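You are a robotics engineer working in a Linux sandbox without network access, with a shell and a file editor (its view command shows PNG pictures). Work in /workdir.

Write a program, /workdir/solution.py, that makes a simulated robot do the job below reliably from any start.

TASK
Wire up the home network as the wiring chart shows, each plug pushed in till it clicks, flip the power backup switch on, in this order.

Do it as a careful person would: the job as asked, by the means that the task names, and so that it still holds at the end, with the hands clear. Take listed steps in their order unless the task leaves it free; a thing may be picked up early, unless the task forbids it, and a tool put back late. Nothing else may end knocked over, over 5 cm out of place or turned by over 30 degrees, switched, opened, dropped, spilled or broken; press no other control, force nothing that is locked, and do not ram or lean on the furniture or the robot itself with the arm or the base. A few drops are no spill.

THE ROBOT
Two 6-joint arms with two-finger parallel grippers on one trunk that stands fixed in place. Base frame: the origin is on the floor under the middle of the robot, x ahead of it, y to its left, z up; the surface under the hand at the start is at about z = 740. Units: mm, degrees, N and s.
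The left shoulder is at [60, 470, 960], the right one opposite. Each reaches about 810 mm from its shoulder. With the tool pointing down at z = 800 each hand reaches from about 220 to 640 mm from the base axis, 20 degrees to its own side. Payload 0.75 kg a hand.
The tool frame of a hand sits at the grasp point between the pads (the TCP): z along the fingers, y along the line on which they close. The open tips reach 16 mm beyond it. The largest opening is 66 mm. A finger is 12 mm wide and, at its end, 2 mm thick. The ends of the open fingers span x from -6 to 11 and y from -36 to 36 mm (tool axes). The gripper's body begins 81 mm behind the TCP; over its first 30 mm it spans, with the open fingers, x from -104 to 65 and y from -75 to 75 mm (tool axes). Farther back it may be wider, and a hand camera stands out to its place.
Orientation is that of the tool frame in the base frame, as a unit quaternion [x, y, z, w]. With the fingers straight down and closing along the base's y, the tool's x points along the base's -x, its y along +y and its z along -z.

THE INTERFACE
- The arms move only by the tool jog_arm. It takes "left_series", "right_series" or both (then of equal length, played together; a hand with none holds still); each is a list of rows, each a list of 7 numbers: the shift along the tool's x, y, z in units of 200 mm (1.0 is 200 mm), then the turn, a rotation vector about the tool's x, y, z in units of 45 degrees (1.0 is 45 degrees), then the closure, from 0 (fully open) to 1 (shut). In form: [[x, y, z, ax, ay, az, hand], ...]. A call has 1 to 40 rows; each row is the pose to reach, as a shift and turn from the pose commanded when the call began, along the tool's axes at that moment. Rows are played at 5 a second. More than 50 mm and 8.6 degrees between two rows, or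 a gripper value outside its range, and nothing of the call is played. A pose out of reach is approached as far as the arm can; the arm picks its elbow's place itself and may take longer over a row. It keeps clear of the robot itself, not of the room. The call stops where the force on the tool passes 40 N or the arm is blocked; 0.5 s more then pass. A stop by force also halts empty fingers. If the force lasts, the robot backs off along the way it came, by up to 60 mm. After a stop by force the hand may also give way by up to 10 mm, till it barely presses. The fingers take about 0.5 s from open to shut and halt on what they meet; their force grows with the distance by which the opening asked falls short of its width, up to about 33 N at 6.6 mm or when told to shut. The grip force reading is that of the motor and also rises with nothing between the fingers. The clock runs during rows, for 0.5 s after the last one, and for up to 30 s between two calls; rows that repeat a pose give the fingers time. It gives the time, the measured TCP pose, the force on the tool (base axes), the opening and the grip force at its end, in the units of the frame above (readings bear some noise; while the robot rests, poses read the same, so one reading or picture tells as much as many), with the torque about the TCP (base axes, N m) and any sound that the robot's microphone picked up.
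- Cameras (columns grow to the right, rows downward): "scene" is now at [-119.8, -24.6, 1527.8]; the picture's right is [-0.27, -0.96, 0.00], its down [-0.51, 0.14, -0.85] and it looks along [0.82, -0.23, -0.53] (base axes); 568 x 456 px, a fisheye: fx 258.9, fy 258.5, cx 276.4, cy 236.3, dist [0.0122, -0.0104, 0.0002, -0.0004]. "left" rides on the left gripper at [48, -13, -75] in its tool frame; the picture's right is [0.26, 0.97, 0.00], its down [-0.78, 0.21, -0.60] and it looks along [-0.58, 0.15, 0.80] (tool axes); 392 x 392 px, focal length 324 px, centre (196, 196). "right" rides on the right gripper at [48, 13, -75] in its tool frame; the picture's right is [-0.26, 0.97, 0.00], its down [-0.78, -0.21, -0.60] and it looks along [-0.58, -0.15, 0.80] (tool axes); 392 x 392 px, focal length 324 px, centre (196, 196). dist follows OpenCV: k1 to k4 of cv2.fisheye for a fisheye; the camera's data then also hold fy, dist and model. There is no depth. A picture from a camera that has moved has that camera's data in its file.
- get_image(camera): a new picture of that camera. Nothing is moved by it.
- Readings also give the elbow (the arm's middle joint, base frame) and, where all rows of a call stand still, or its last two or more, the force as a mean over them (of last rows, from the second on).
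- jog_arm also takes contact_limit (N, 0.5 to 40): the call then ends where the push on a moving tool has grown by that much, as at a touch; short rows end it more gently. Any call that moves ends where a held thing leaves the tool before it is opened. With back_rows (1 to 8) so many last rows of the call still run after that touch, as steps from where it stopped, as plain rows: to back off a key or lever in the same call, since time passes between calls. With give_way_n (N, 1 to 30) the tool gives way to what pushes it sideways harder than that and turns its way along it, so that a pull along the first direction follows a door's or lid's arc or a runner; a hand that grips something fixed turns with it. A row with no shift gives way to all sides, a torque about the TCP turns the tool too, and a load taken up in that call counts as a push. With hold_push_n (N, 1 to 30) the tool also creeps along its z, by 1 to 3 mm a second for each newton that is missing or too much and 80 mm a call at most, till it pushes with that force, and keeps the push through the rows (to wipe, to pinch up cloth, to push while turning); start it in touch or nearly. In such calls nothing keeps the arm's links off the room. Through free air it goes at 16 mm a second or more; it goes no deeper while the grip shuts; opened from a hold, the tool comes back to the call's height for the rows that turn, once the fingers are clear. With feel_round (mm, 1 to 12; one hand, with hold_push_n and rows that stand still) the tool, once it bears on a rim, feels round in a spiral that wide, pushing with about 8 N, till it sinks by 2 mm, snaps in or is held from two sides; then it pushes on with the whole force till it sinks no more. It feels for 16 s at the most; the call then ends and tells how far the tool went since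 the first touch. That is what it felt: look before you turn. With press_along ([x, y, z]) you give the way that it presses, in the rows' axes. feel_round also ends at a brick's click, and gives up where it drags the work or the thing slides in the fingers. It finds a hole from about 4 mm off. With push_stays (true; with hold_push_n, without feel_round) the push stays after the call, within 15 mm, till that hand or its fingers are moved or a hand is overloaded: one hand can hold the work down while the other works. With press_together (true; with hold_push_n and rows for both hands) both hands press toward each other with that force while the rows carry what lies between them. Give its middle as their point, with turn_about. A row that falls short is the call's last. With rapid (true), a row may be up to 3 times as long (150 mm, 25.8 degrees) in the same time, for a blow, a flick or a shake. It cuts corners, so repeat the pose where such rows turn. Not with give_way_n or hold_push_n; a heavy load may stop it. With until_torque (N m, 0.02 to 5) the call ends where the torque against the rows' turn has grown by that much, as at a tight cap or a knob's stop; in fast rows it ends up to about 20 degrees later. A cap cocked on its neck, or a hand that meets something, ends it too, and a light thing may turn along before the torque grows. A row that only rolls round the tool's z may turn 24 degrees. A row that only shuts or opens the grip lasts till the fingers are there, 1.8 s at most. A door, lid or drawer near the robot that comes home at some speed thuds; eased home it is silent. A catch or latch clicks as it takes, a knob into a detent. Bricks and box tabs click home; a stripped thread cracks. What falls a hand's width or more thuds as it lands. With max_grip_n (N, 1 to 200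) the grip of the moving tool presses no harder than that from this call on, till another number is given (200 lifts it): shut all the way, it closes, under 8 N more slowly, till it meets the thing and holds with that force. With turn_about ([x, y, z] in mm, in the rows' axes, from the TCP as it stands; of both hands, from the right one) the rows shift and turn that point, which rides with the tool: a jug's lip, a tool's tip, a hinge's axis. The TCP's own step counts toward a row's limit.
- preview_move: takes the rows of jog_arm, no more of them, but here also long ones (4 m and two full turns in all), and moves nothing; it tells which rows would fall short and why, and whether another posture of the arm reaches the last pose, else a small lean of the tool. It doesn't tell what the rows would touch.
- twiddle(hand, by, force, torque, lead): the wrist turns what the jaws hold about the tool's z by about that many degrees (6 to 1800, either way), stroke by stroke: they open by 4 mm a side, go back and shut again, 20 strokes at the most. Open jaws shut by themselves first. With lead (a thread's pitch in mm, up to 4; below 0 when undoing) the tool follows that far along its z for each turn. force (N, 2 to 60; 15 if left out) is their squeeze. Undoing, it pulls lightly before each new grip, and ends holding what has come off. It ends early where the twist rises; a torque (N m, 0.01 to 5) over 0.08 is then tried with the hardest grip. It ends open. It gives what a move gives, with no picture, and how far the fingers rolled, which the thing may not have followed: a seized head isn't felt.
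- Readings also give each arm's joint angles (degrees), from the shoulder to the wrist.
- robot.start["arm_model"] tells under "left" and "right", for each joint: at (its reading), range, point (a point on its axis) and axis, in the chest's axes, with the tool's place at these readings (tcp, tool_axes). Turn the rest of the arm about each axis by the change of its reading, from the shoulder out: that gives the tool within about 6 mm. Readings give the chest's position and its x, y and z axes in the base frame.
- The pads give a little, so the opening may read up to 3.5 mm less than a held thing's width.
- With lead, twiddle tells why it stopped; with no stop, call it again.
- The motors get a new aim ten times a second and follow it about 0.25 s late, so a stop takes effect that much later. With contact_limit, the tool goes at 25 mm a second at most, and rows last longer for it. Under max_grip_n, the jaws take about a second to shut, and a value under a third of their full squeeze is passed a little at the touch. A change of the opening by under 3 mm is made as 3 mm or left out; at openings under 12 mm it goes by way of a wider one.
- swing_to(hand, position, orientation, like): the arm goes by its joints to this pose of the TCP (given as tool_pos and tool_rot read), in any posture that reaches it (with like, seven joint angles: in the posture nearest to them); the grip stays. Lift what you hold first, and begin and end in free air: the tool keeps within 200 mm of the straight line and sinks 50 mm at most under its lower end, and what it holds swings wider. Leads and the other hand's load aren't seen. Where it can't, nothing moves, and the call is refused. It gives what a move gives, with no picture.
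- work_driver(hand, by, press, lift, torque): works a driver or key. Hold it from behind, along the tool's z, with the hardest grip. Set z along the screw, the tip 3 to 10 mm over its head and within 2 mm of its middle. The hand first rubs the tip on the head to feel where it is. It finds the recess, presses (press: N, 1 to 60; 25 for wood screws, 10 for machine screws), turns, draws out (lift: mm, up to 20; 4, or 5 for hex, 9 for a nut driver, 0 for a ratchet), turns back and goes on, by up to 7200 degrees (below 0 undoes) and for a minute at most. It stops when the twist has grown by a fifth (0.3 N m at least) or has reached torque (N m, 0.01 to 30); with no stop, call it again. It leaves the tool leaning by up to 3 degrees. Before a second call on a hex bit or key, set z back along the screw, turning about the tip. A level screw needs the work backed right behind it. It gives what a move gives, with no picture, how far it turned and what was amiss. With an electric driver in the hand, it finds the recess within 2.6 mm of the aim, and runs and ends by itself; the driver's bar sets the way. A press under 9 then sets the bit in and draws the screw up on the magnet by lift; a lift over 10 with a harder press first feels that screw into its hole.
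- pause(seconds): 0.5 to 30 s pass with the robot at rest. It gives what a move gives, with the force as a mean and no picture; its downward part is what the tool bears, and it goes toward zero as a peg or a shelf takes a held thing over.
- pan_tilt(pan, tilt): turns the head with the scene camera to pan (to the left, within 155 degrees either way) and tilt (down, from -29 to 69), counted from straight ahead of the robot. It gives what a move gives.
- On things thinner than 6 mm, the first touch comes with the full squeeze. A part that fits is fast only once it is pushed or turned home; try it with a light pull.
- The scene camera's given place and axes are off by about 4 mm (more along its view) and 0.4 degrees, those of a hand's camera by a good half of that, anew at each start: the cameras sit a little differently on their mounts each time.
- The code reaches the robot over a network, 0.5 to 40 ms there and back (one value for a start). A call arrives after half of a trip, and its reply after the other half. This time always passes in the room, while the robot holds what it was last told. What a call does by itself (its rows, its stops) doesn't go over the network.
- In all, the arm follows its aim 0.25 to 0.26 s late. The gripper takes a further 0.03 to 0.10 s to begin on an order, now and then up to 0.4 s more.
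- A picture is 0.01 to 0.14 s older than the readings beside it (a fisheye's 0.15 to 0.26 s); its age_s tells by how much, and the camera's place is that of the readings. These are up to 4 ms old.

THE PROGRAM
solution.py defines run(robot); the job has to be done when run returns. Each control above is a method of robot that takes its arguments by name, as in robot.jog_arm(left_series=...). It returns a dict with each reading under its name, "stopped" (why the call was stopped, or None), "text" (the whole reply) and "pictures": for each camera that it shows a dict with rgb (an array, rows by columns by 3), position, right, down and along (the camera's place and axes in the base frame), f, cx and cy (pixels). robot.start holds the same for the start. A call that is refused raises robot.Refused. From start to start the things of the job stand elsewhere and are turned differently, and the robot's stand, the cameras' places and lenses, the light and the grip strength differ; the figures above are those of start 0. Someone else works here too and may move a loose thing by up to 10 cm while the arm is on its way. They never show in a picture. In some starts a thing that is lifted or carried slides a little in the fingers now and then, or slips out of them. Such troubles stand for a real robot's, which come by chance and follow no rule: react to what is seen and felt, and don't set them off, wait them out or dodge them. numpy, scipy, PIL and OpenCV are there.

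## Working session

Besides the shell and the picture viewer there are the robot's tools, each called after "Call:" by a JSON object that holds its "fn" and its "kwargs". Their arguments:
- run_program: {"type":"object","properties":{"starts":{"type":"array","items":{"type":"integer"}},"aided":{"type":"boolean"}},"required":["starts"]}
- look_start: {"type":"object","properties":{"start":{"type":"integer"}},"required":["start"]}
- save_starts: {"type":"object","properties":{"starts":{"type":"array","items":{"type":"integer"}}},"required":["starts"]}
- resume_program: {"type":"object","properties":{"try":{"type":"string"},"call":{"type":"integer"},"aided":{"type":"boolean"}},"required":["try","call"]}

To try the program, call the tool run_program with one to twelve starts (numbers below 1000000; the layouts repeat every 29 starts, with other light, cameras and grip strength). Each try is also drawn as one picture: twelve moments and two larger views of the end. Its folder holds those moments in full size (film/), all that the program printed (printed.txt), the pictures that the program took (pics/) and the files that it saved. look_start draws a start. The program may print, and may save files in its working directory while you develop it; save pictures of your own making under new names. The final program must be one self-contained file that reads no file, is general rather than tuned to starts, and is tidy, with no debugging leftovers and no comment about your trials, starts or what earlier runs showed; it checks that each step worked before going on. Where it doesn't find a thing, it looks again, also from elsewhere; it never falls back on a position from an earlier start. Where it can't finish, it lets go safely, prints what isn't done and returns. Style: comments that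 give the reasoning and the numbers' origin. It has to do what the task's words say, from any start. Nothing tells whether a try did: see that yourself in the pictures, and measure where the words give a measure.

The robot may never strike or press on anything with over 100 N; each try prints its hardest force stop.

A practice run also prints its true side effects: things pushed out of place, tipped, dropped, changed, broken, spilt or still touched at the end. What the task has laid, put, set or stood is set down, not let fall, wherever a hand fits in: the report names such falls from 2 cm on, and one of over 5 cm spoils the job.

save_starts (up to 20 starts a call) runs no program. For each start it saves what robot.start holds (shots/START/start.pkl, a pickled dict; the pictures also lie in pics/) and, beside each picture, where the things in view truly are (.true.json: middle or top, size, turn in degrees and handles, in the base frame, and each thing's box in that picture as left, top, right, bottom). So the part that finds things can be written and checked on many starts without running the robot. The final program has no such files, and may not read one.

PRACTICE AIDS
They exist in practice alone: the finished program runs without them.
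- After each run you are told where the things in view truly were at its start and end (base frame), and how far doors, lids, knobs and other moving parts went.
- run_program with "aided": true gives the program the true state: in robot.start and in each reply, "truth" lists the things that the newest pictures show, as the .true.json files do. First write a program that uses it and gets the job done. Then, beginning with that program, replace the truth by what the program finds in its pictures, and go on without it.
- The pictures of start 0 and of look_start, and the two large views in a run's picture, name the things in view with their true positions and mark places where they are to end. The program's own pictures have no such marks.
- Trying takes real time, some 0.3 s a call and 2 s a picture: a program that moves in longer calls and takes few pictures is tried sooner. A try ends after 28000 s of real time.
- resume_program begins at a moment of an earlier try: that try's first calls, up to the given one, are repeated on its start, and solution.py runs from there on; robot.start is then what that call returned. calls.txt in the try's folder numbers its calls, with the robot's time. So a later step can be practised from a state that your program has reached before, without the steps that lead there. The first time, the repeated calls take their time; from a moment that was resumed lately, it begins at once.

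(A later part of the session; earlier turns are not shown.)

```bash
cd /workdir && cat src/p3_plugs.py src/p4_plan.py
```

```text
# ------------------------------------------------------------------------------------------------
# Seeing plugs and leads
# ------------------------------------------------------------------------------------------------
# A plug is a rounded box with a metal nose in front and a tapered sleeve behind.  Its frame sits in
# the middle of the box, with x toward the nose.  Sizes come from silhouettes in close pictures.
Shape = namedtuple('Shape', 'width height rounding nose')
SHAPES = {'net': Shape(14, 13, 1.5, 13), 'usb': Shape(16, 10.4, 1.5, 9),
          'dc': Shape(11.4, 11.4, 2.7, 10), 'jack': Shape(10, 10, 2.6, 14)}
BODY, SLEEVE, CABLE = 28.0, 10.0, 4.5
# Each colour relative to the wood, in the plane of log(red / green) and log(blue / green): the
# sector that it falls in (degrees) and how far out it lies.  Shade moves a pixel little in there.
TINTS = {'yellow': (-120, -68, .75), 'orange': (-68, 25, .58), 'purple': (35, 98, .93),
         'blue': (98, 160, 1.15), 'green': (160, 240, .92)}
GREY = np.float32([-.17, .34])  # where black plastic and bare metal lie in that plane
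PLAN = np.stack(np.mgrid[-342:10, -455:465], -1)        # the table before the row, mm by mm
ALONG = np.arange(-22, 27, 2)   # stations along a plug at which its surroundings are noted

# A loose plug: the free room to its left and right, and whether a cable lies over it, by station.
Sighting = namedtuple('Sighting', 'colour pose room covered view')


def shape_of(colour):
    return SHAPES[CHART[colour][0]]


def ramp(value, low, high):
    return np.clip((value - low) / (high - low), 0, 1)


def lattice(xs, ys, zs):
    return np.stack(np.meshgrid(xs, ys, zs, indexing='ij'), -1).reshape(-1, 3).astype(float)


def plan_at(height):
    return np.dstack([PLAN, np.full(PLAN.shape[:2], height)])


@cache
def solids(colour):
    """Point clouds whose convex hulls are a plug's body, sleeve and nose."""
    shape = shape_of(colour)
    ball = lattice(*[[-1, -.45, -.01, .01, .45, 1]] * 3)
    ball = ball[np.abs(ball).max(1) == 1]
    core = np.array([BODY, shape.width, shape.height]) / 2 - shape.rounding
    body = np.sign(ball) * core + shape.rounding * ball / np.linalg.norm(ball, axis=1)[:, None]
    around = np.linspace(0, 2 * np.pi, 24, endpoint=False)
    sleeve = [np.c_[x + 0 * around, radius * np.cos(around), radius * np.sin(around)]
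              for x, radius in ((-BODY / 2, 4.2), (-BODY / 2 - SLEEVE, 2.8))]
    y, z = np.divide(HOLES[CHART[colour][0]], 2)
    return body, np.vstack(sleeve), lattice([BODY / 2, BODY / 2 + shape.nose], [-y, y], [-z, z])


def silhouette(camera, colour, plug, margin):
    """The pixels that a plug covers, and those within a margin of them."""
    mask = np.zeros((PIXELS, PIXELS), np.uint8)
    for part in solids(colour):
        points = apply(plug, part)
        if apply(inverse(camera), points)[:, 2].min() > 10:
            fill(mask, cv2.convexHull(project(camera, points).astype(np.float32))[:, 0])
    return cv2.dilate(mask, np.ones((2 * margin + 1,) * 2)) > 0


def outside_by(pixels, cloud):
    """How far pixels lie outside the convex hull of a cloud of pixels (inside: below zero)."""
    hull = cloud[cv2.convexHull(cloud.astype(np.float32), returnPoints=False)[:, 0]]
    edge = np.roll(hull, -1, 0) - hull
    normal = edge[:, ::-1] * [1, -1] / (np.linalg.norm(edge, axis=1)[:, None] + 1e-9)
    return (pixels @ normal.T - (cloud @ normal.T).max(0)).max(1)


class View:
    """A hand picture with its camera's pose, sorted into the leads' colours.

    Only the known pixels count: those not hidden by the fingers or by plugs in their sockets.
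    """

    def __init__(self, rgb, camera, known, holding=False):
        self.camera, self.known, self.holding = camera, known, holding
        way = PIXEL_RAYS @ camera[:3, :3].T
        spot = camera[:3, 3] + way * (camera[2, 3] / np.maximum(-way[..., 2:], 1e-3))
        # The wood reaches from the table's near edge to the board and to the next bench.
        self.table = known & (spot[..., 0] > -342) & (spot[..., 0] < 2) & (spot[..., 1] > -455)
        smooth = cv2.GaussianBlur(rgb.astype(np.float32), (0, 0), .7) + 8     # 8 tames dark noise
        wood = np.median(smooth[self.table if self.table.sum() > 2000 else known], 0)
        light = np.log(smooth / wood)
        tint = light[..., ::2] - light[..., 1:2]
        hue = (np.degrees(np.arctan2(tint[..., 1], tint[..., 0])) + 120) % 360 - 120
        depth = np.hypot(tint[..., 0], tint[..., 1])
        self.share = {colour: ramp(depth / full, .1, .9) * ramp(hue, low - 6, low + 6)
                      * ramp(hue, high + 6, high - 6) for colour, (low, high, full) in TINTS.items()}
        coloured = np.max(list(self.share.values()), 0)
        # Black plastic may be glossy and shaded wood dark, so black is told by its lack of the
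        # wood's warmth.  The wood's own is found by closing over anything narrower than 24 mm.
        warmth = np.exp(light[..., ::2] - GREY) @ np.float32([1, -1])
        size = int(np.clip(24 * FOCAL / camera[2, 3], 15, 91)) | 1
        around = cv2.morphologyEx(cv2.blur(warmth * (known & (coloured < .3)), (3, 3)),
                                  cv2.MORPH_CLOSE, np.ones((size, size)))
        self.share['black'] = (ramp(warmth / np.maximum(around, .05), .85, -.05)
                               * ramp(cv2.dilate(coloured, None), .8, .55)
                               * ramp(light[..., 1], .05, -.2))     # metal is brighter than wood
        # From near, the shade beside a cable is half black; from afar, so is a black cable.
        black = np.interp(camera[2, 3], (180, 280), (.75, .45))
        self.lead = {colour: share > (black if colour == 'black' else .5)
                     for colour, share in self.share.items()}

    def foreign(self, colour):
        """Pixels of other leads, which may lie over a plug of this colour."""
        others = np.max([self.share[name] for name in TINTS if name != colour], 0)
        return cv2.dilate((others > .6).astype(np.uint8), np.ones((5, 5))) > 0

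    def usable(self, colour):
        """The pixels that tell where a plug is; only a held one is seen against the devices."""
        return (self.known if self.holding else self.table) & ~self.foreign(colour)

    def at(self, image, points):
        """An image of this view, read where a 2-D array of points in the row frame appears."""
        return sample(image.astype(np.float32), project(self.camera, points))

    def shows(self, plug):
        """Whether a plug lying there would be in full view, and from steep enough above."""
        way = plug[:3, 3] - self.camera[:3, 3]
        extent = apply(plug, lattice(np.arange(-28, 23, 4), [-9, 0, 9], [0]))
        return self.at(self.known, extent[None]).mean() > .9 and np.hypot(*way[:2]) < -1.7 * way[2]

    def scale(self, plug):
        """Pixels per mm at a plug."""
        return FOCAL / np.linalg.norm(plug[:3, 3] - self.camera[:3, 3])

    def outside(self, pixels, plug, *parts):
        return np.min([outside_by(pixels, project(self.camera, apply(plug, part)))
                       for part in parts], 0)

    def near_body(self, pixels, colour, plug, margin):
        """The pixels around a plug's body; the far end of the sleeve, where the cable goes on,
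        is left out."""
        body, _, nose = solids(colour)
        scale = self.scale(plug)
        pixels = pixels[np.abs(pixels - project(self.camera, plug[:3, 3])).max(1) < 32 * scale]
        near = self.outside(pixels, plug, np.vstack([body, (-BODY / 2 - 4, 0, 0)])) < margin * scale
        if colour == 'black':           # the metal nose may look black as well
            near &= self.outside(pixels, plug, nose + [3, 0, 0]) > .5 * scale
        return pixels[near]

    def outline(self, colour):
        """The places between pixels at which a colour ends, other than behind something."""
        share, known = self.share[colour], self.usable(colour)
        edges = []
        for s, k, order in ((share, known, 1), (share.T, known.T, -1)):
            row, column = np.nonzero(((s[:, 1:] > .5) != (s[:, :-1] > .5)) & k[:, 1:] & k[:, :-1])
            a, b = s[row, column], s[row, column + 1]
            edges.append(np.c_[column + (.5 - a) / (b - a), row][:, ::order])
        return np.vstack(edges)

    def agreement(self, colour, plug):
        """How well a plug in this pose agrees with the picture, from 0 to 1."""
        pixels = self.near_body(np.argwhere(self.usable(colour)[::2, ::2])[:, ::-1] * 2, colour, plug, 3)
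        model = self.outside(pixels, plug, *solids(colour)[:2]) < 0
        seen = self.share[colour][pixels[:, 1], pixels[:, 0]] > .5
        # At least 160 square mm of it have to show; a pixel here stands for four.
        return (model & seen).sum() / max((model | seen).sum(), 40 * self.scale(plug) ** 2)

    def loose_plugs(self, colour):
        """The plugs of a colour that lie on the table."""
        shape = shape_of(colour)
        signs = (2 * ramp(self.share[colour], .35, .6) - 1) * self.usable(colour)
        plan = self.at(signs, plan_at(shape.height / 2))
        # Only a plug is 7 mm wide; there its pattern is tried in all directions: the colour on
        # the body and behind it, none of it beside the body and ahead of it.
        spots = np.argwhere(cv2.blur(plan, (7, 7))[::2, ::2] > .7)[:2000] * 2
        if not len(spots):
            return []
        w = shape.width / 2
        zones = [(np.arange(-12, 13, 2), np.linspace(1.5 - w, w - 1.5, 4), .4),
                 (np.arange(-32, -15, 2), [-1, 1], .15), (np.arange(20, 33, 2), [-3, 0, 3], -.25),
                 (np.arange(-22, 12, 4), [-w - 4, w + 4], -.2)]
        pattern = np.vstack([lattice(xs, ys, [weight / len(xs) / len(ys)]) for xs, ys, weight in zones])
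        yaws = np.arange(-180, 180, 10)
        scores = np.array([sample(plan, (spots[:, None] + pattern[:, :2] @ turn(z=yaw)[:2, :2].T)
                                  [..., ::-1]) @ pattern[:, 2] for yaw in yaws])
        fits, found = [], []
        while scores.max() > .5 and len(fits) < 12:
            k, n = np.unravel_index(scores.argmax(), scores.shape)
            guess = pose((*PLAN[tuple(spots[n])], 0), turn(z=yaws[k]))
            plug, agreement = fit_lying(colour, [self], guess, lean=2)
            fits.append((agreement + scores[k, n] / 2, agreement, plug))
            scores[np.ix_(np.cos(np.radians(yaws - yaws[k])) > 0,
                          np.linalg.norm(spots - spots[n], axis=1) < 12)] = 0
        spine = lattice(np.arange(-14, 15, 2), [0], [0])
        for _, agreement, plug in sorted(fits, key=lambda fit: -fit[0]):
            if agreement > .7 and all(np.linalg.norm(apply(inverse(other) @ plug, spine) / [17, 7, 99],
                                                     axis=1).min() > 1 for other in found):
                found.append(plug)
        return [self.sighting(colour, plug) for plug in found if self.shows(plug)]

    def sighting(self, colour, plug):
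        shape = shape_of(colour)
        others = (np.any(list(self.lead.values()), 0) & self.table
                  & ~silhouette(self.camera, colour, plug, 2))
        flat = pose((*plug[:2, 3], 0), turn(z=heading(plug)))
        away = np.arange(15)
        room = []
        for side in (1, -1):
            flank = apply(flat, lattice(ALONG, side * (shape.width / 2 + away), [CABLE / 2]))
            taken = self.at(others, flank.reshape(len(ALONG), -1, 3)) > .5
            taken = taken[:, 1:] & taken[:, :-1]        # anything thinner is a rim of shadow
            room.append(np.where(taken.any(1), taken.argmax(1), away[-1]))
        top = apply(flat, lattice(ALONG, [-3, 0, 3], [shape.height + 1])).reshape(len(ALONG), -1, 3)
        covered = self.at(self.foreign(colour), top).max(1) > .5
        if colour != 'black':           # near the nose, black can't be told from its metal
            covered |= (self.at(self.lead['black'], top).max(1) > .5) & (ALONG < BODY / 2 - 3)
        return Sighting(colour, plug, np.array(room), covered, self)


def fit_plug(colour, views, place, prior, sigma, reach=3.0):
    """Fits the numbers that place() makes a pose of to a plug's outline in some views.

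    The prior may be up to `reach` mm off.  Returns the pose and its agreement with the pictures.
    """
    parts, outlines = solids(colour)[:2], [view.outline(colour) for view in views]
    # Blur and shade swell or shrink an outline by about half a pixel; that is fitted along.
    x = prior = np.r_[prior, np.zeros(len(views))]
    sigma = np.r_[sigma, np.full(len(views), .5)]
    coarse = np.array([1, .7, .5, .35]) * reach * views[-1].scale(place(*x[:6]))
    for margin, scales in ((reach + 4, coarse), (4, (1.5, 1, .7, .7))):
        near = [view.near_body(outline, colour, place(*x[:6]), margin)
                for view, outline in zip(views, outlines)]

        def residuals(x):
            return np.concatenate([view.outside(pixels, place(*x[:6]), *parts) - swell
                                   for view, pixels, swell in zip(views, near, x[6:])])

        # Neighbouring points of an outline share their errors: all together count as some 30.
        weight = np.sqrt(30 * len(views) / (sum(map(len, near)) + 1))
        x = robust_fit(residuals, x, prior, sigma * weight, scales)
    plug = place(*x[:6])
    return plug, np.mean([view.agreement(colour, plug) for view in views])


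def fit_lying(colour, views, guess, lean, roll=0.0):
    """Fits a loose plug.  Its cable may hold it tilted by about `lean`, and rolled by twice that."""
    def resting(x, y, lift, roll, tilt, yaw):
        axes = turn(z=yaw) @ turn(y=tilt) @ turn(x=roll)
        lowest = (np.vstack(solids(colour)) @ axes[2]).min()
        return pose((x, y, max(lift, lift / 10) - lowest), axes)     # it can't sink into the table

    return fit_plug(colour, views, resting, (*guess[:2, 3], 0, roll, 0, heading(guess)),
                    (5, 5, lean / 8, 2 * lean, lean, 10))


def fit_held(colour, view, plug, doubt=1.5):
    """Fits a plug in the fingers.  One picture tells little about its distance, so that is kept."""
    sight = apply(inverse(plug), view.camera[:3, 3])
    axes = turn(y=np.degrees(np.arctan2(sight[0], sight[2])))
    return fit_plug(colour, [view], lambda *x: plug @ pose(axes @ x[:3], turn(*x[3:])), np.zeros(6),
                    (doubt, .5, doubt / 10, .5, doubt, 1.5), 2 * doubt)


def fit_seated(colour, view, plug):
    """Fits a plug that sticks in a socket, where it can only have come out along its length."""
    # A glossy device mirrors the plug and makes it look longer, so its front end is left out.
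    front, view = np.zeros((PIXELS, PIXELS), np.uint8), copy(view)
    fill(front, project(view.camera, apply(plug, [(7, -25, 0), (7, 25, 0), (50, 25, 0), (50, -25, 0)])))
    view.known = view.known & (front == 0)
    return fit_plug(colour, [view], lambda *x: plug @ pose(x[:3], turn(*x[3:])), np.zeros(6),
                    (6, 1, .3, 1, 1, 1), 5)

# ------------------------------------------------------------------------------------------------
# Planning grasps
# ------------------------------------------------------------------------------------------------
# At a pitch of 22 the fingers' front edges are upright and stay clear of a device's front; at 42
# the back of the hand is still 15 mm over the cables.  The more pitch, the farther the reach; near
# the shoulder it takes less, or the wrist would be straight.
PITCHES = (22, 26, 30, 34, 38, 42, 14)
HANGING = {'dc': 360, 'jack': 420}      # held this high, a lead's other end is off the table
# A way to take a plug.  With no socket it serves only to lay the plug down in a better place.
Grasp = namedtuple('Grasp', 'cost arm tool opening socket')


def home(socket):
    """The pose of a plug that is pushed home: its body touches the device."""
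    return pose((-BODY / 2, SOCKET_Y[socket], SOCKET_Z))


def outward(colour, socket):
    """1 for the left one of a lead's two sockets, -1 for the right one."""
    return 1 if socket == CHART[colour][1] else -1


def landing(end, side):
    """Where a lead's free end comes to lie when the other one has been taken to y = end."""
    return np.array([-200, end - 190 * side])


def keyed(colour):
    return CHART[colour][0] in ('net', 'usb')


def hold(colour, pitch, along=0.0):
    """The tool in the frame of a plug, with the fingertips 1.2 mm over the plug's underside."""
    tips = apply(tool_pose((0, 0, 0), 0, pitch), FINGER[2:4])
    return tool_pose((along - tips[:, 0].mean(), 0,
                      1.2 - shape_of(colour).height / 2 - tips[:, 2].min()), 0, pitch)


def lowest_tip(tool, opening):
    return min(apply(tool, finger_outline(opening, side)[1:4])[:, 2].min() for side in (-1, 1))


def roll_of(plug):
    return np.degrees(np.arctan2(plug[2, 1], plug[2, 2]))


def hand_points(opening):
    """Points on the fingers and on the gripper's body, in tool axes, from the description."""
    fingers = [lattice(np.linspace(-2 - 35 * t, TIP_BACK + 19.5 * t, 3),
                       np.outer([-1, 1], opening / 2 + np.array([0, 2.1 + 40 * t])).ravel(),
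                       [TIP_Z - (TIP_Z + 81) * t]) for t in np.linspace(0, 1, 14)]
    body = lattice(np.linspace(-104, 68, 9), np.linspace(-75, 75, 9), [-78, -111])
    return np.vstack(fingers + [body])


def obstacles(sockets):
    """Boxes (low and high corner) that the hand keeps out of, given the sockets that hold plugs."""
    boxes = [[(0, d.y - d.width / 2, 0), (d.depth, d.y + d.width / 2, BOARD + d.height + 3)]
             for d in DEVICES.values()]
    boxes += [[(4, -438, 0), (115, 338, BOARD)],
              [(85, -90, 0), (115, 90, 135)],           # the router's aerials
              [(135, -999, 0), (999, 999, 400)],        # the chart behind the row
              [(-400, 465, 0), (135, 999, 65)]]         # other people's things to the left
    boxes += [[(-BODY - SLEEVE, SOCKET_Y[s] - 8, SOCKET_Z - 7), (0, SOCKET_Y[s] + 8, SOCKET_Z + 7)]
              for s in sockets]
    return np.array(boxes, float)


def collides(tool, opening, boxes, margin=2.0):
    points = apply(tool, hand_points(opening))[:, None]
    return bool(((points > boxes[:, 0] - margin) & (points < boxes[:, 1] + margin)).all(-1).any())


def finger_places(sighting):
    """Where the fingers may come down: cost, place along the plug, height, room left and right."""
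    places = []
    for along in (0, -3, 3, -6, 6, -9):
        under = (ALONG >= along - 10) & (ALONG <= along + 7)    # a finger's length at cable height
        room = sighting.room[:, under].min(1)
        cost = abs(along) / 20 + 6 * sighting.covered[under].any() + sighting.covered.any()
        if room.min() >= 4:     # enough for the tip, whose slanted back then pushes a cable away
            places.append((cost + max(0, 9 - room.min()) / 4, along, 1.2, np.clip(room - 2, 2, 8)))
        places.append((cost + 3 - room.min() / 10, along, CABLE + .7, np.array([5, 5])))
    return places


def tool_at(sighting, pitch, along, low, room):
    """The tool's pose and opening for taking a plug, with the fingertips `low` over the table."""
    shape, roll = shape_of(sighting.colour), roll_of(sighting.pose)
    # The fingers right a plug that is rolled by 20 degrees but jam on its corners from 30 on, so
    # the hand leans by the rest; at 40 degrees the gripper's body comes down to the cables.
    lean = np.sign(roll) * np.clip(abs(roll) - 18, 0, 40)
    rest = np.radians(abs(roll - lean))
    room = np.minimum(room, max(4, 8 - abs(lean) / 2))
    opening = shape.width * np.cos(rest) + (shape.height - 2 * shape.rounding) * np.sin(rest) + room.sum()
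    frame = sighting.pose @ pose(axes=turn(x=lean - roll)) @ pose((0, (room[0] - room[1]) / 2, 0))
    tool = frame @ hold(sighting.colour, pitch, along)
    return pose(frame[:3, 2] / frame[2, 2] * max(0, low - lowest_tip(tool, opening))) @ tool, opening


# ------------------------------------------------------------------------------------------------
# Planning to drag a lead
# ------------------------------------------------------------------------------------------------
# A loose lead lies as a U.  Pinched at its bend and dragged, it follows like a trailer.
# A Drag holds the bend's places, how far the U has turned at each, and how far it is pushed together.
Drag = namedtuple('Drag', 'places turns squeeze')
EDGE = -330                     # the bend stays on the table, whose near edge is at -348


def on_plan(image, places, outside=0.0):
    """A map of the table, read at an array of places."""
    return sample(image.astype(np.float32), (np.atleast_2d(places) - PLAN[0, 0])[None, :, ::-1], outside)[0]


def widened(mask, by):
    return cv2.distanceTransform(np.uint8(mask < .5), cv2.DIST_L2, 3) <= by


def under_loop(colour):
    """The part of the table that a lead hangs over when both its ends are plugged in."""
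    left, right = (SOCKET_Y[socket] for socket in CHART[colour][1:])
    # Finished loops reach 165 to 195 mm out from the row, and bulge to a width of 90 mm at least.
    size = (190, max(45, (left - right) / 2))
    inside = ((np.abs(PLAN - [0, (left + right) / 2]) / size) ** 2.5).sum(-1) < 1
    # Near the row the cables are high, where the fingers are 30 mm wider than at their tips.
    return inside | (PLAN[..., 0] > -100) & (PLAN[..., 1] < left + 35) & (PLAN[..., 1] > right - 35)


def cable_behind(trace, plug):
    """Places 5 mm apart along the first 150 mm of a plug's cable, and its direction at each.

    Where another lead hides the cable, it is taken to run straight on.
    """
    places, yaws = [apply(plug, (-BODY / 2 - SLEEVE, 0, 0))[:2]], [heading(plug) + 180]
    bends = np.arange(-30, 31, 5)
    for _ in range(30):
        ways = toward(yaws[-1] + bends)
        probes = places[-1] + ways[:, None] * np.arange(3, 19, 2)[:, None]
        seen = on_plan(trace, probes.reshape(-1, 2)).reshape(len(bends), -1).mean(1)
        best = np.argmax(seen - np.abs(bends) / 150)
        places.append(places[-1] + 5 * ways[best])
        yaws.append(yaws[-1] + .7 * bends[best])
    count = 1 + np.flatnonzero(np.r_[True, on_plan(trace, places)[1:] > .5])[-1]
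    return np.array(places[:count]), np.array(yaws[:count])


def drags(bend, front):
    """Ways to drag a U by its bend: back along its length, and then to either side."""
    length = np.linalg.norm(front - bend)
    ahead = (front - bend) / length
    for x, aside in lattice(EDGE + np.array([0, 25, 50, 80]), np.arange(-330, 331, 30), [0])[:, :2]:
        corner = bend - ahead * max(0, bend[0] - x) / max(.7, ahead[0])
        places = np.vstack([np.linspace(bend, corner, 8)[:-1], np.linspace(corner, (x, corner[1] + aside), 25)])
        turns, squeeze, trailing = [], 0, front
        for place in places:
            way = trailing - place
            squeeze = max(squeeze, length - np.linalg.norm(way))
            trailing = place + way * min(1, length / np.linalg.norm(way))
            turns.append(np.degrees(np.arctan2(way @ [-ahead[1], ahead[0]], way @ ahead)))
        yield Drag(places, np.array(turns), squeeze)


def dragged(points, drag, k=-1):
    """Where points of the U are at a step of the drag."""
    return drag.places[k] + (points - drag.places[0]) @ turn(z=drag.turns[k])[:2, :2].T


def pinch(place, yaw, pitch, lean):
    """The tool with its fingertips on the table at a place, leaning toward the row by `lean`."""
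    tool = pose(axes=turn(y=lean)) @ tool_pose((0, 0, 0), yaw, pitch)
    lowest = min(apply(tool, FINGER[2:4]), key=lambda corner: corner[2])
    return pose((*place, 0) - lowest) @ tool
```

```bash
cd /workdir && sed -n 1,470p src/p5_job.py
```

```text
# ------------------------------------------------------------------------------------------------
# The job
# ------------------------------------------------------------------------------------------------
# The rocker switch, by triangulation: its near end, which is pressed for on, and the red mark on
# its far end when it is off and when it is on.
ROCKER, MARK_OFF, MARK_ON = np.array([(51, 160, 75), (66, 160, 74.2), (64, 160, 77.5)])
# A plug in the fingers: its pose in the tool frame, as last seen and when the fingers had just
# shut; the socket that it is meant for; and its pose where it was taken.
Held = namedtuple('Held', 'colour pose gripped socket origin')


class Job:
    def __init__(self, robot):
        self.robot = robot
        self.arms = [Arm(robot, hand, pose()) for hand in ('left', 'right')]
        self.active = None
        self.middle = 0.0               # the row's y straight ahead of the robot
        self.seated = {}                # socket: colour
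        self.loose = []                 # Sightings
        self.traces = {colour: np.zeros(PLAN.shape[:2], np.float32) for colour in CHART}
        self.bad_pinches = []           # places at which a cable could not be gripped
        self.held = None
        self.switched = False

    # ---- getting to know the place

    def prepare(self):
        """Finds the row, then lets each arm learn its errors from pictures of it."""
        for arm in self.arms:           # out of the scene camera's way
            arm.move(tool_pose((300, 420 * arm.side, TABLE_Z + 310)))
        for pan, tilt in ((0, 48), (-15, 40), (15, 55)):
            self.robot.pan_tilt(pan=pan, tilt=tilt)
            row, score = find_row(self.robot.get_image(camera='scene')['pictures']['scene'])
            if score > .6:
                break
        else:
            raise Setback('the row of devices was not found')
        self.middle = -row[1, 3]
        for arm in self.arms:
            arm.row = row
            arm.adopt(arm.errors)
        for arm in self.arms[::-1]:
            self.use(arm)
            self.calibrate(arm)

    def calibrate(self, arm):
        # From high and safe to low and close, with all joints at various angles.
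        views = [tool_pose((x, self.middle + y * arm.side, z), yaw * arm.side, pitch)
                 for x, y, z, yaw, pitch in (
                     (-150, 250, 170, 0, 10), (-100, 330, 130, -25, 5), (-110, 300, 70, -20, 30),
                     (-80, 200, 65, 20, 20), (-140, 130, 120, 25, 25), (-90, 60, 110, -20, 25),
                     (-60, 30, 60, 0, 35), (-160, 50, 70, -15, 20))]
        arm.move(views[0])
        pictures = []
        for opening in (30, FULL_OPENING):
            arm.grip(opening)
            pictures.append((arm.picture(), arm.opening))
        arm.measure_mount(pictures)
        for view in views:
            arm.move(view)
            arm.orient(arm.picture(), arm.unhidden())
        if len(arm.fixes) < 5:
            raise Setback(f'the {arm.hand} hand could not make out the row')

    def park(self, arm):
        arm.travel(tool_pose((-220, self.middle + 420 * arm.side, 250)))

    def use(self, arm):
        """Only one arm works at a time; the other waits high up on its own side."""
        if self.active not in (None, arm):
            self.park(self.active)
        self.active = arm

    # ---- looking

    def observe(self, sockets_too=False):
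        """Takes a picture with the working hand, and learns from the row in it."""
        arm = self.active
        rgb, known = arm.picture(), arm.unhidden()
        for socket, colour in self.seated.items():
            known &= ~silhouette(arm.camera, colour, home(socket), 4)
        own = self.held and silhouette(arm.camera, self.held.colour, arm.tool @ self.held.pose, 8)
        arm.orient(rgb, known & ~own if self.held else known)
        return View(rgb, arm.camera, arm.unhidden() if sockets_too else known, sockets_too or bool(self.held))

    def face(self, point, distance, yaws=(0,), arms=None, steepest=-20):
        """Brings a hand's camera over a point, as steeply as it can be.  Tells whether one can."""
        arms = arms or sorted(self.arms, key=lambda arm: -arm.side * (point[1] - self.middle))
        for pitch, turned, arm in ((p, y, a) for p in range(steepest, 41, 10) for a in arms
                                   for y in (*yaws, -25 * a.side)):
            tool = tool_pose((0, 0, 0), turned, pitch)
            # The fingers hide the lower part of the picture, so the point goes above its middle.
            tool = pose(point - apply(tool @ arm.mount, (0, -.1 * distance, distance))) @ tool
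            if tool[2, 3] > 65 and arm.reaches(tool) and not collides(
                    tool, FULL_OPENING, obstacles(self.seated), 12):
                self.use(arm)
                arm.travel(tool)
                if arm.opening < 50:
                    arm.grip(FULL_OPENING)
                return True
        return False

    def look(self, point, *how):
        """Looks down on a point and notes what lies around it.  Returns the View, or None."""
        if not self.face(np.array(point, float), *how):
            return None
        view = self.observe()
        seen = view.at(view.table, plan_at(CABLE)) > .9
        for colour, trace in self.traces.items():
            trace[seen] = view.at(view.lead[colour], plan_at(CABLE))[seen]
        found = [plug for colour in CHART if self.open_sockets(colour)
                 for plug in view.loose_plugs(colour)]
        self.loose = found + [old for old in self.loose if not view.shows(old.pose) and not any(
            new.colour == old.colour and np.linalg.norm((new.pose - old.pose)[:2, 3]) < 25
            for new in found)]
        return view

    def open_sockets(self, colour):
        return [socket for socket in CHART[colour][1:] if socket not in self.seated]

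    def anchors(self, colour):
        """The places where a lead's cable comes out of its seated plugs."""
        return [np.array([-BODY - SLEEVE, SOCKET_Y[socket]])
                for socket in CHART[colour][1:] if socket in self.seated]

    def sighted(self, colour):
        return [plug for plug in self.loose if plug.colour == colour]

    def forget(self, colour):
        self.loose = [plug for plug in self.loose if plug.colour != colour]
        self.traces[colour][:] = 0

    def missing(self, colour):
        return len(self.sighted(colour)) < len(self.open_sockets(colour))

    def search(self, colour, places):
        """Looks at one place after another till no loose plug of this colour is missing."""
        for x, y in places:
            if self.missing(colour):
                self.look((x, y, 0), 290)

    def sweep(self, colour, yaw):
        """Searches the whole table, first along the lead's cable and before its socket."""
        self.forget(colour)
        socket = np.linalg.norm(PLAN - (-130, SOCKET_Y[self.open_sockets(colour)[0]]), axis=-1) < 2
        unseen = (np.abs(PLAN - (-170, 5)) < (155, 435)).all(-1)
        for _ in range(20):
            if not (self.missing(colour) and unseen.any()):
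                return
            away = cv2.distanceTransform(np.uint8((self.traces[colour] < .5) & ~socket), cv2.DIST_L2, 3)
            x, y = PLAN[unseen][away[unseen].argmin()]
            unseen &= np.linalg.norm(PLAN - (x, y), axis=-1) > 50
            view = self.look((np.clip(x, -250, -60), y, 0), 290, [yaw])
            if view:                    # a plug is found only where 30 mm show all round it
                hidden = view.at(view.known, plan_at(CABLE)) < .9
                unseen &= widened(hidden, 30) | (np.linalg.norm(PLAN - view.camera[:2, 3], axis=-1) > 300)

    def survey(self):
        # Pictures from 290 mm span 340 mm, so places 150 mm apart show everything twice.
        for y in np.arange(370, -400, -150):
            for x in (-250, -115):
                self.look((x, y, 0), 290)

    def course(self, colour):
        """The places that a lead covers: the largest patch of its colour, bridged where others
        cross it.  That leaves out shadows which pass for black."""
        mask = cv2.morphologyEx((self.traces[colour] > .5).astype(np.uint8), cv2.MORPH_OPEN, np.ones((2, 2)))
        labels = cv2.connectedComponents(cv2.dilate(mask, np.ones((17, 17))))[1] * mask
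        return PLAN[labels == np.bincount(labels[labels > 0], minlength=2)[1:].argmax() + 1]

    def clutter(self, colour):
        """A map of what is in a lead's way: the other leads, and all under the finished ones."""
        others = sum(trace for name, trace in self.traces.items() if name != colour)
        loops = [under_loop(name) for name in CHART if name != colour and not self.open_sockets(name)]
        return np.clip(others + sum(loops), 0, 1)

    # ---- dragging leads into the open

    def open_end(self, colour):
        """The place midway between a loose lead's plugs."""
        plugs, course = [plug.pose[:2, 3] for plug in self.sighted(colour)], self.course(colour)
        return np.mean(plugs if len(plugs) == 2 else course[course[:, 0] > course[:, 0].max() - 50], 0)

    def pinch_pose(self, arm, yaw, pitch, place, leans):
        """The hand on a cable; near the robot it has to lean away from the trunk.  Or None."""
        tools = (pinch(place, yaw, pitch, lean) for lean in leans)
        return next((tool for tool in tools if arm.reaches(tool, WRIST_REACH - 10)
                     and not collides(tool, 20, obstacles(self.seated))), None)

    def ways_to_pinch(self, place, direction, arms):
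        """The arms, yaws and pitches with which a cable can be pinched, best first."""
        # Of the two ways round, the hand takes the one that points away from its own side.
        ways = [(arm, wrapped(2 * (direction + 70 * arm.side)) / 2 - 70 * arm.side, pitch)
                for pitch in (0, 20, -20, 35)
                for arm in sorted(arms, key=lambda arm: -arm.side * (place[1] - self.middle))]
        # Leaning by more than 10 degrees, the upper finger would pass over the cable.
        return [way for way in ways if self.pinch_pose(*way, place, (0, 10)) is not None]

    def pinches(self, colour, merit):
        """Places to pinch a cable and its direction there, best first.

        Their merit is given for each place of the lead's course, as mm from its ends.
        """
        course = self.course(colour)
        if len(course) < 400:           # less than a third of a lead
            return
        merit = (merit - 400 * on_plan(cv2.blur(self.clutter(colour), (25, 25)), course)
                 - 5 * np.maximum(0, EDGE - course[:, 0]))
        for place in self.bad_pinches:
            merit[np.linalg.norm(course - place, axis=1) < 15] = 0
        while merit.max() > 80:         # nearer to an end, the lead no longer follows as a whole
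            near = np.linalg.norm(course - course[merit.argmax()], axis=1) < 11
            merit[near] = 0
            place = course[near].mean(0)
            along = np.linalg.svd(course[near] - place)[2][0]
            yield place, np.degrees(np.arctan2(along[1], along[0]))

    def useful_drags(self, colour, bend, avoid):
        """The drags that leave a lead's plugs easier to take than now, best first.

        The lead has to get off the places that are marked in the map `avoid`.
        """
        course, front, clutter = self.course(colour), self.open_end(colour), self.clutter(colour)
        away = np.linalg.norm(course - bend, axis=1)
        ends = course[away > min(np.linalg.norm(front - bend), away.max()) - 35]
        crowding, others = cv2.blur(clutter, (41, 41)), widened(clutter, 12)
        sockets = np.array([(0, SOCKET_Y[socket]) for socket in CHART[colour][1:]])
        _, helper, pitch = self.inserters(colour, CHART[colour][1])[0]

        def trouble(drag):
            plugs, whole = dragged(ends[::8], drag), dragged(course[::8], drag)
            middle = dragged(front, drag)
            pointing = middle - drag.places[-1]
            tool = tool_pose((*plugs.mean(0), 20), np.degrees(np.arctan2(pointing[1], pointing[0])), pitch)
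            # When the first end is plugged in, the other one is pulled to within 220 mm of it.
            way = max(sockets - middle, key=np.linalg.norm)
            pulled = plugs + way * max(0, 1 - 220 / np.linalg.norm(way))
            return (30 * on_plan(crowding, plugs, 1).mean() + 6 * on_plan(clutter, whole, 1).mean()
                    + 2.5 * on_plan(crowding, pulled, 1).mean() + max(0, np.linalg.norm(way) - 270) / 60
                    + ramp(helper.stretch(tool), WRIST_REACH - 60, WRIST_REACH)
                    + 3 * ramp(plugs[:, 0].min(), EDGE + 70, EDGE + 20)
                    + min(5, on_plan(avoid, whole).sum()))

        def effort(drag):
            sweeping = np.mean([on_plan(others, dragged(course[::8], drag, k)).mean() for k in range(11, 32, 4)])
            return (1 + np.linalg.norm(np.diff(drag.places, axis=0), axis=1).sum() / 600
                    + drag.squeeze / 15 + 10 * sweeping)

        as_it_lies = trouble(Drag([bend], [0], 0))
        options = [(trouble(drag) + effort(drag), drag) for drag in drags(bend, front)]
        return [drag for cost, drag in sorted(options, key=lambda option: option[0])[:25] if cost < as_it_lies]

    def plan_drag(self, colour, avoid, arms):
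        """The arm and its poses for dragging a lead to a better place, or None."""
        if not len(self.course(colour)):
            return None
        away = np.linalg.norm(self.course(colour) - self.open_end(colour), axis=1)
        pinches = ((bend, self.ways_to_pinch(bend, direction, arms))
                   for bend, direction in self.pinches(colour, away))
        for bend, ways in islice((pinch for pinch in pinches if pinch[1]), 3):
            options = self.useful_drags(colour, bend, avoid)
            if not options:
                break
            for drag, (arm, yaw, pitch) in product(options, ways):
                tools = list(takewhile(lambda tool: tool is not None, (
                    self.pinch_pose(arm, yaw + drag.turns[k], pitch, drag.places[k], (0, 10, 20, 30))
                    for k in (31, 23, 15, 7, 0))))
                if len(tools) == 5:
                    return arm, tools[::-1]
        return None

    def draw_out(self, colour, avoid):
        """Drags a lead by its bend, if that helps.  Tells whether it touched the lead."""
        plan = self.plan_drag(colour, avoid, self.arms)
        if plan:
            arm, tools = plan
            self.look((*tools[0][:2, 3], 0), 220, [arm.yaw(tools[0])], [arm])
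            plan = self.plan_drag(colour, avoid, [arm])
        if plan is None:
            return False
        arm, tools = plan
        front = self.open_end(colour)
        end = self.drag(colour, arm, tools, 18)     # the fingertips pass over loose plugs
        plugs = apply(end @ inverse(tools[0]), (*front, 0))[:2]
        self.look((*(end[:2, 3] + 2 * plugs) / 3, 0), 290)
        self.look((*(2 * end[:2, 3] + plugs) / 3, 0), 290)
        self.search(colour, [plugs, front])
        return True

    def drag(self, colour, arm, tools, height):
        """Pinches a cable at the first pose and takes it through the others, lifted by `height`.

        Returns the pose at which it was let go.
        """
        try:
            self.hover(arm, tools[0], height + 12)
            self.come_down(Grasp(0, arm, pose((0, 0, -1)) @ tools[0], 18, None), CABLE + 3)
            arm.grip(0)
            if not 1 < arm.opening < CABLE + 2:
                raise Setback(f'the fingers closed to {arm.opening:.1f} mm on the cable')
            for tool in tools:
                if np.linalg.norm(difference(pose((0, 0, height)) @ tool, arm.tool)) > 10:
                    arm.move(pose((0, 0, height)) @ tool, step=12)
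            arm.move(pose((0, 0, 5)) @ tools[-1], step=5)
        except Setback as setback:
            print(f'{colour} lead: {setback}')
            self.bad_pinches.append(tools[0][:2, 3])
        end = arm.tool
        self.forget(colour)
        self.let_go()
        return end

    def make_room(self, colour, tries):
        """Drags a lead into the open, or another one off its plugs.  Tells whether it did."""
        # Only a plug, or cables side by side, fill two thirds of such a square.
        plugs = cv2.blur(self.traces[colour], (13, 13)) > .67
        hampered = plugs & self.missing(colour)
        for plug in self.sighted(colour):
            if min(place[0] for place in finger_places(plug)) > 2:
                hampered |= np.linalg.norm(PLAN - plug.pose[:2, 3], axis=-1) < BODY / 2
        jobs = [] if keyed(colour) else [(colour, np.zeros_like(plugs))]
        jobs += [(other, widened(plugs, 25)) for other in CHART
                 if other != colour and (self.traces[other] * widened(hampered, 9)).sum() > 25]
        for name, avoid in jobs:
            if len(self.open_sockets(name)) == 2 and tries[name] < 3:
                tries[name] += 1
                if self.draw_out(name, avoid):
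                    return True
        return False

    # ---- getting past finished leads

    def loops_beside(self, socket):
        """The finished leads, but for those that hang round this socket."""
        return [colour for colour in CHART if not self.open_sockets(colour) and np.prod(
            [SOCKET_Y[end] - SOCKET_Y[socket] for end in CHART[colour][1:]]) > 0]

    def caught(self, plug, socket):
        """How far (mm) behind a plug its cable last passes under such a lead, or 0.

        A plug that is carried off from there hooks that lead and pulls it out of its socket.
        """
        own = self.traces[plug.colour]
        places = cable_behind(own, plug.pose)[0]
        places = np.linspace(places, np.vstack([places[1:], places[-1:]]), 5, False, axis=1).reshape(-1, 2)
        loops = sum((self.traces[colour] for colour in self.loops_beside(socket)), 0 * own)
        under = np.flatnonzero((on_plan(loops, places) > .5) & (on_plan(own, places) < .5))
        return under[-1] if len(under) > 1 else 0

    def tugs(self, plug, socket):
        """Pulls that bring a plug back to where its cable lies clear: place, direction and end."""
        places, yaws = cable_behind(self.traces[plug.colour], plug.pose)
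        others = np.uint8(sum(self.traces.values()) > .5)
        cv2.polylines(others, [np.int32(places - PLAN[0, 0])[:, ::-1].copy()], False, 0, 10)
        behind = 5 * np.arange(len(places))
        costs = (40 * on_plan(cv2.blur(np.float32(others), (31, 31)), places, 1) + behind / 80
                 + 3 * ramp(places[:, 0], -90, -40) + 9 * (on_plan(self.traces[plug.colour], places) < .5)
                 + 9 * (behind < self.caught(plug, socket) + 25))
        for place in self.bad_pinches:
            costs[np.linalg.norm(places - place, axis=1) < 15] = 9
        for k in takewhile(lambda k: costs[k] < 6, np.argsort(costs)):
            end = places[k] + toward(yaws[k]) * min(behind[k] + BODY + SLEEVE, 120)
            # The shortest cables are 310 mm long; a fifth of what is left has to stay slack.
            if EDGE < end[0] < -60 and all(np.linalg.norm(end - anchor) < .8 * (310 - behind[k])
                                           for anchor in self.anchors(plug.colour)):
                yield places[k], yaws[k], end

    def swings(self, colour):
        """Pulls that swing a half-wired lead round its socket, so that its plug trails behind."""
        (anchor,), (socket,) = self.anchors(colour), self.open_sockets(colour)
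        away = np.linalg.norm(self.course(colour) - anchor, axis=1)
        # Nearer to the socket than 230 mm, the cable may be off the table.
        for place, direction in self.pinches(colour, 230 - abs(away - 230)):
            end = anchor + .9 * turn(z=40 * outward(colour, socket))[:2, :2] @ (place - anchor)
            yield place, direction, np.clip(end, (EDGE + 40, -400), (-120, 400))

    def plan_pull(self, pulls):
        """The arm and its poses for the first of these pulls that can be made, or None."""
        for place, direction, end in pulls:
            for way in self.ways_to_pinch(place, direction, self.arms):
                tools = [self.pinch_pose(*way, point, (0, 10)) for point in (place, end)]
                if tools[1] is not None:
                    return way[0], tools
        return None

    def pull(self, colour, pulls):
        """Moves a plug by pulling on its cable.  Tells whether it touched the lead."""
        places = [plug.pose[:2, 3] for plug in self.sighted(colour)]
        plan = self.plan_pull(pulls)
        if plan is None:
            return False
        arm, tools = plan
        self.drag(colour, arm, tools, 35)           # the fingertips pass over hanging cables
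        self.look((*tools[0][:2, 3], 0), 290)
        self.search(colour, places + [tools[1][:2, 3]])
        return True

    def tug(self, plug, socket):
        self.look(apply(plug.pose, (-80, 0, 0)), 220)
        return self.pull(plug.colour, self.tugs(plug, socket))

    def swing(self, colour):
        """Brings a plug to light that is hidden or hangs over the table's edge."""
        for place, _, _ in islice(self.swings(colour), 1):
            self.look((*place, 0), 220)
        return self.pull(colour, self.swings(colour))

    def carrying(self, place, yaw):
        """The hand's pose with the held plug's cable hanging down at a place, or as near it as the
        arm gets.  The cable's stiffness carries it 80 mm back; tipping the plug up adds reach."""
        arm = self.active
        for shift, share, tip in product(range(0, 501, 25), (1, .5, 0), (0, 20, 40)):
            plug = (pose(np.add(place, (0, shift * arm.side, 0)), turn(z=share * yaw))
                    @ pose((80 - .75 * tip, 0, 0), turn(y=-tip)))
            if arm.reaches(plug @ inverse(self.held.pose)):
                return plug @ inverse(self.held.pose)
        raise Setback('the lead can\'t be lifted out')

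    def lift_out(self):
        """Lifts the held lead till it hangs free, which slips it out of the others and untwists it,
        and lays it out behind the finished ones.  Returns where its free end is to be expected."""
        arm, (colour, held, _, socket, origin) = self.active, self.held
        height, side, end = HANGING[CHART[colour][0]], outward(colour, socket), SOCKET_Y[socket]
        if arm not in (way[1] for way in self.inserters(colour, socket)):
            side, end = -arm.side, self.middle - 150 * arm.side     # toward the other arm
        arm.travel(self.carrying((-240, origin[1, 3], height), 0), 70)
        arm.move(self.carrying((-270, np.clip(end - 290 * side, -400, 400), height), 70 * side))
        arm.call('pause', seconds=3)    # the lead swings by 80 mm, and comes to rest in that time
        # Going aside about as fast as down, the hand lays the cable out without a coil.
        arm.move(self.carrying((-170, end - 30 * side, 75), 60 * side))
        self.held = self.held._replace(origin=arm.tool @ held)
        return landing(end, side)

    # ---- choosing

    def inserters(self, colour, socket):
        """The arms and pitches with which a plug can be pushed into a socket, best first."""
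        ways = []
        for arm, pitch in product(self.arms, PITCHES):
            tool = home(socket) @ hold(colour, pitch)
            cost = abs(pitch - PITCHES[0]) / 100 + max(0, arm.stretch(tool) - 555) / 25
            if cost < 1.7 and arm.reaches(tool, 600) and not collides(tool, 20, obstacles([])):
                ways.append((cost, arm, pitch))
        return sorted(ways, key=lambda way: way[0])

    def socket_for(self, plug):
        """The socket that a plug is to go to, and what that costs."""
        colour, sockets = plug.colour, self.open_sockets(plug.colour)
        rest = [other.pose[:2, 3] for other in self.sighted(colour)
                if other is not plug] or self.course(colour)
        if len(sockets) == 1 or not len(rest):
            return sockets[0], 3 * bool(self.caught(plug, sockets[0]))
        # A lead keeps the bend of its U, so the left end gets the left socket.  Otherwise the lead
        # is twisted, and then it rolls the other plug over or stands up in a coil.
        left = turn(z=heading(plug.pose))[:2, 1]
        side = np.copysign(1, (plug.pose[:2, 3] - np.mean(rest, 0)) @ left)
        socket = sockets[int(side < 0)]
        if CHART[colour][0] == 'jack':  # this lead is limp, and has no room beside the speaker
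            return sockets[1], .5 * (side > 0)
        if self.liftable(colour):
            crowding = cv2.blur(self.clutter(colour), (101, 101))
            return socket, 5 * on_plan(crowding, landing(SOCKET_Y[socket], side))[0]
        crossing = ramp(side * (plug.pose[:2, 3] - home(socket)[:2, 3]) @ left, 0, 90)
        return socket, 12 * crossing + 3 * bool(self.caught(plug, socket))

    def liftable(self, colour):
        """Whether a lead may be lifted out: it is loose, and it doesn't matter how its plugs land."""
        return not keyed(colour) and len(self.open_sockets(colour)) == 2
```

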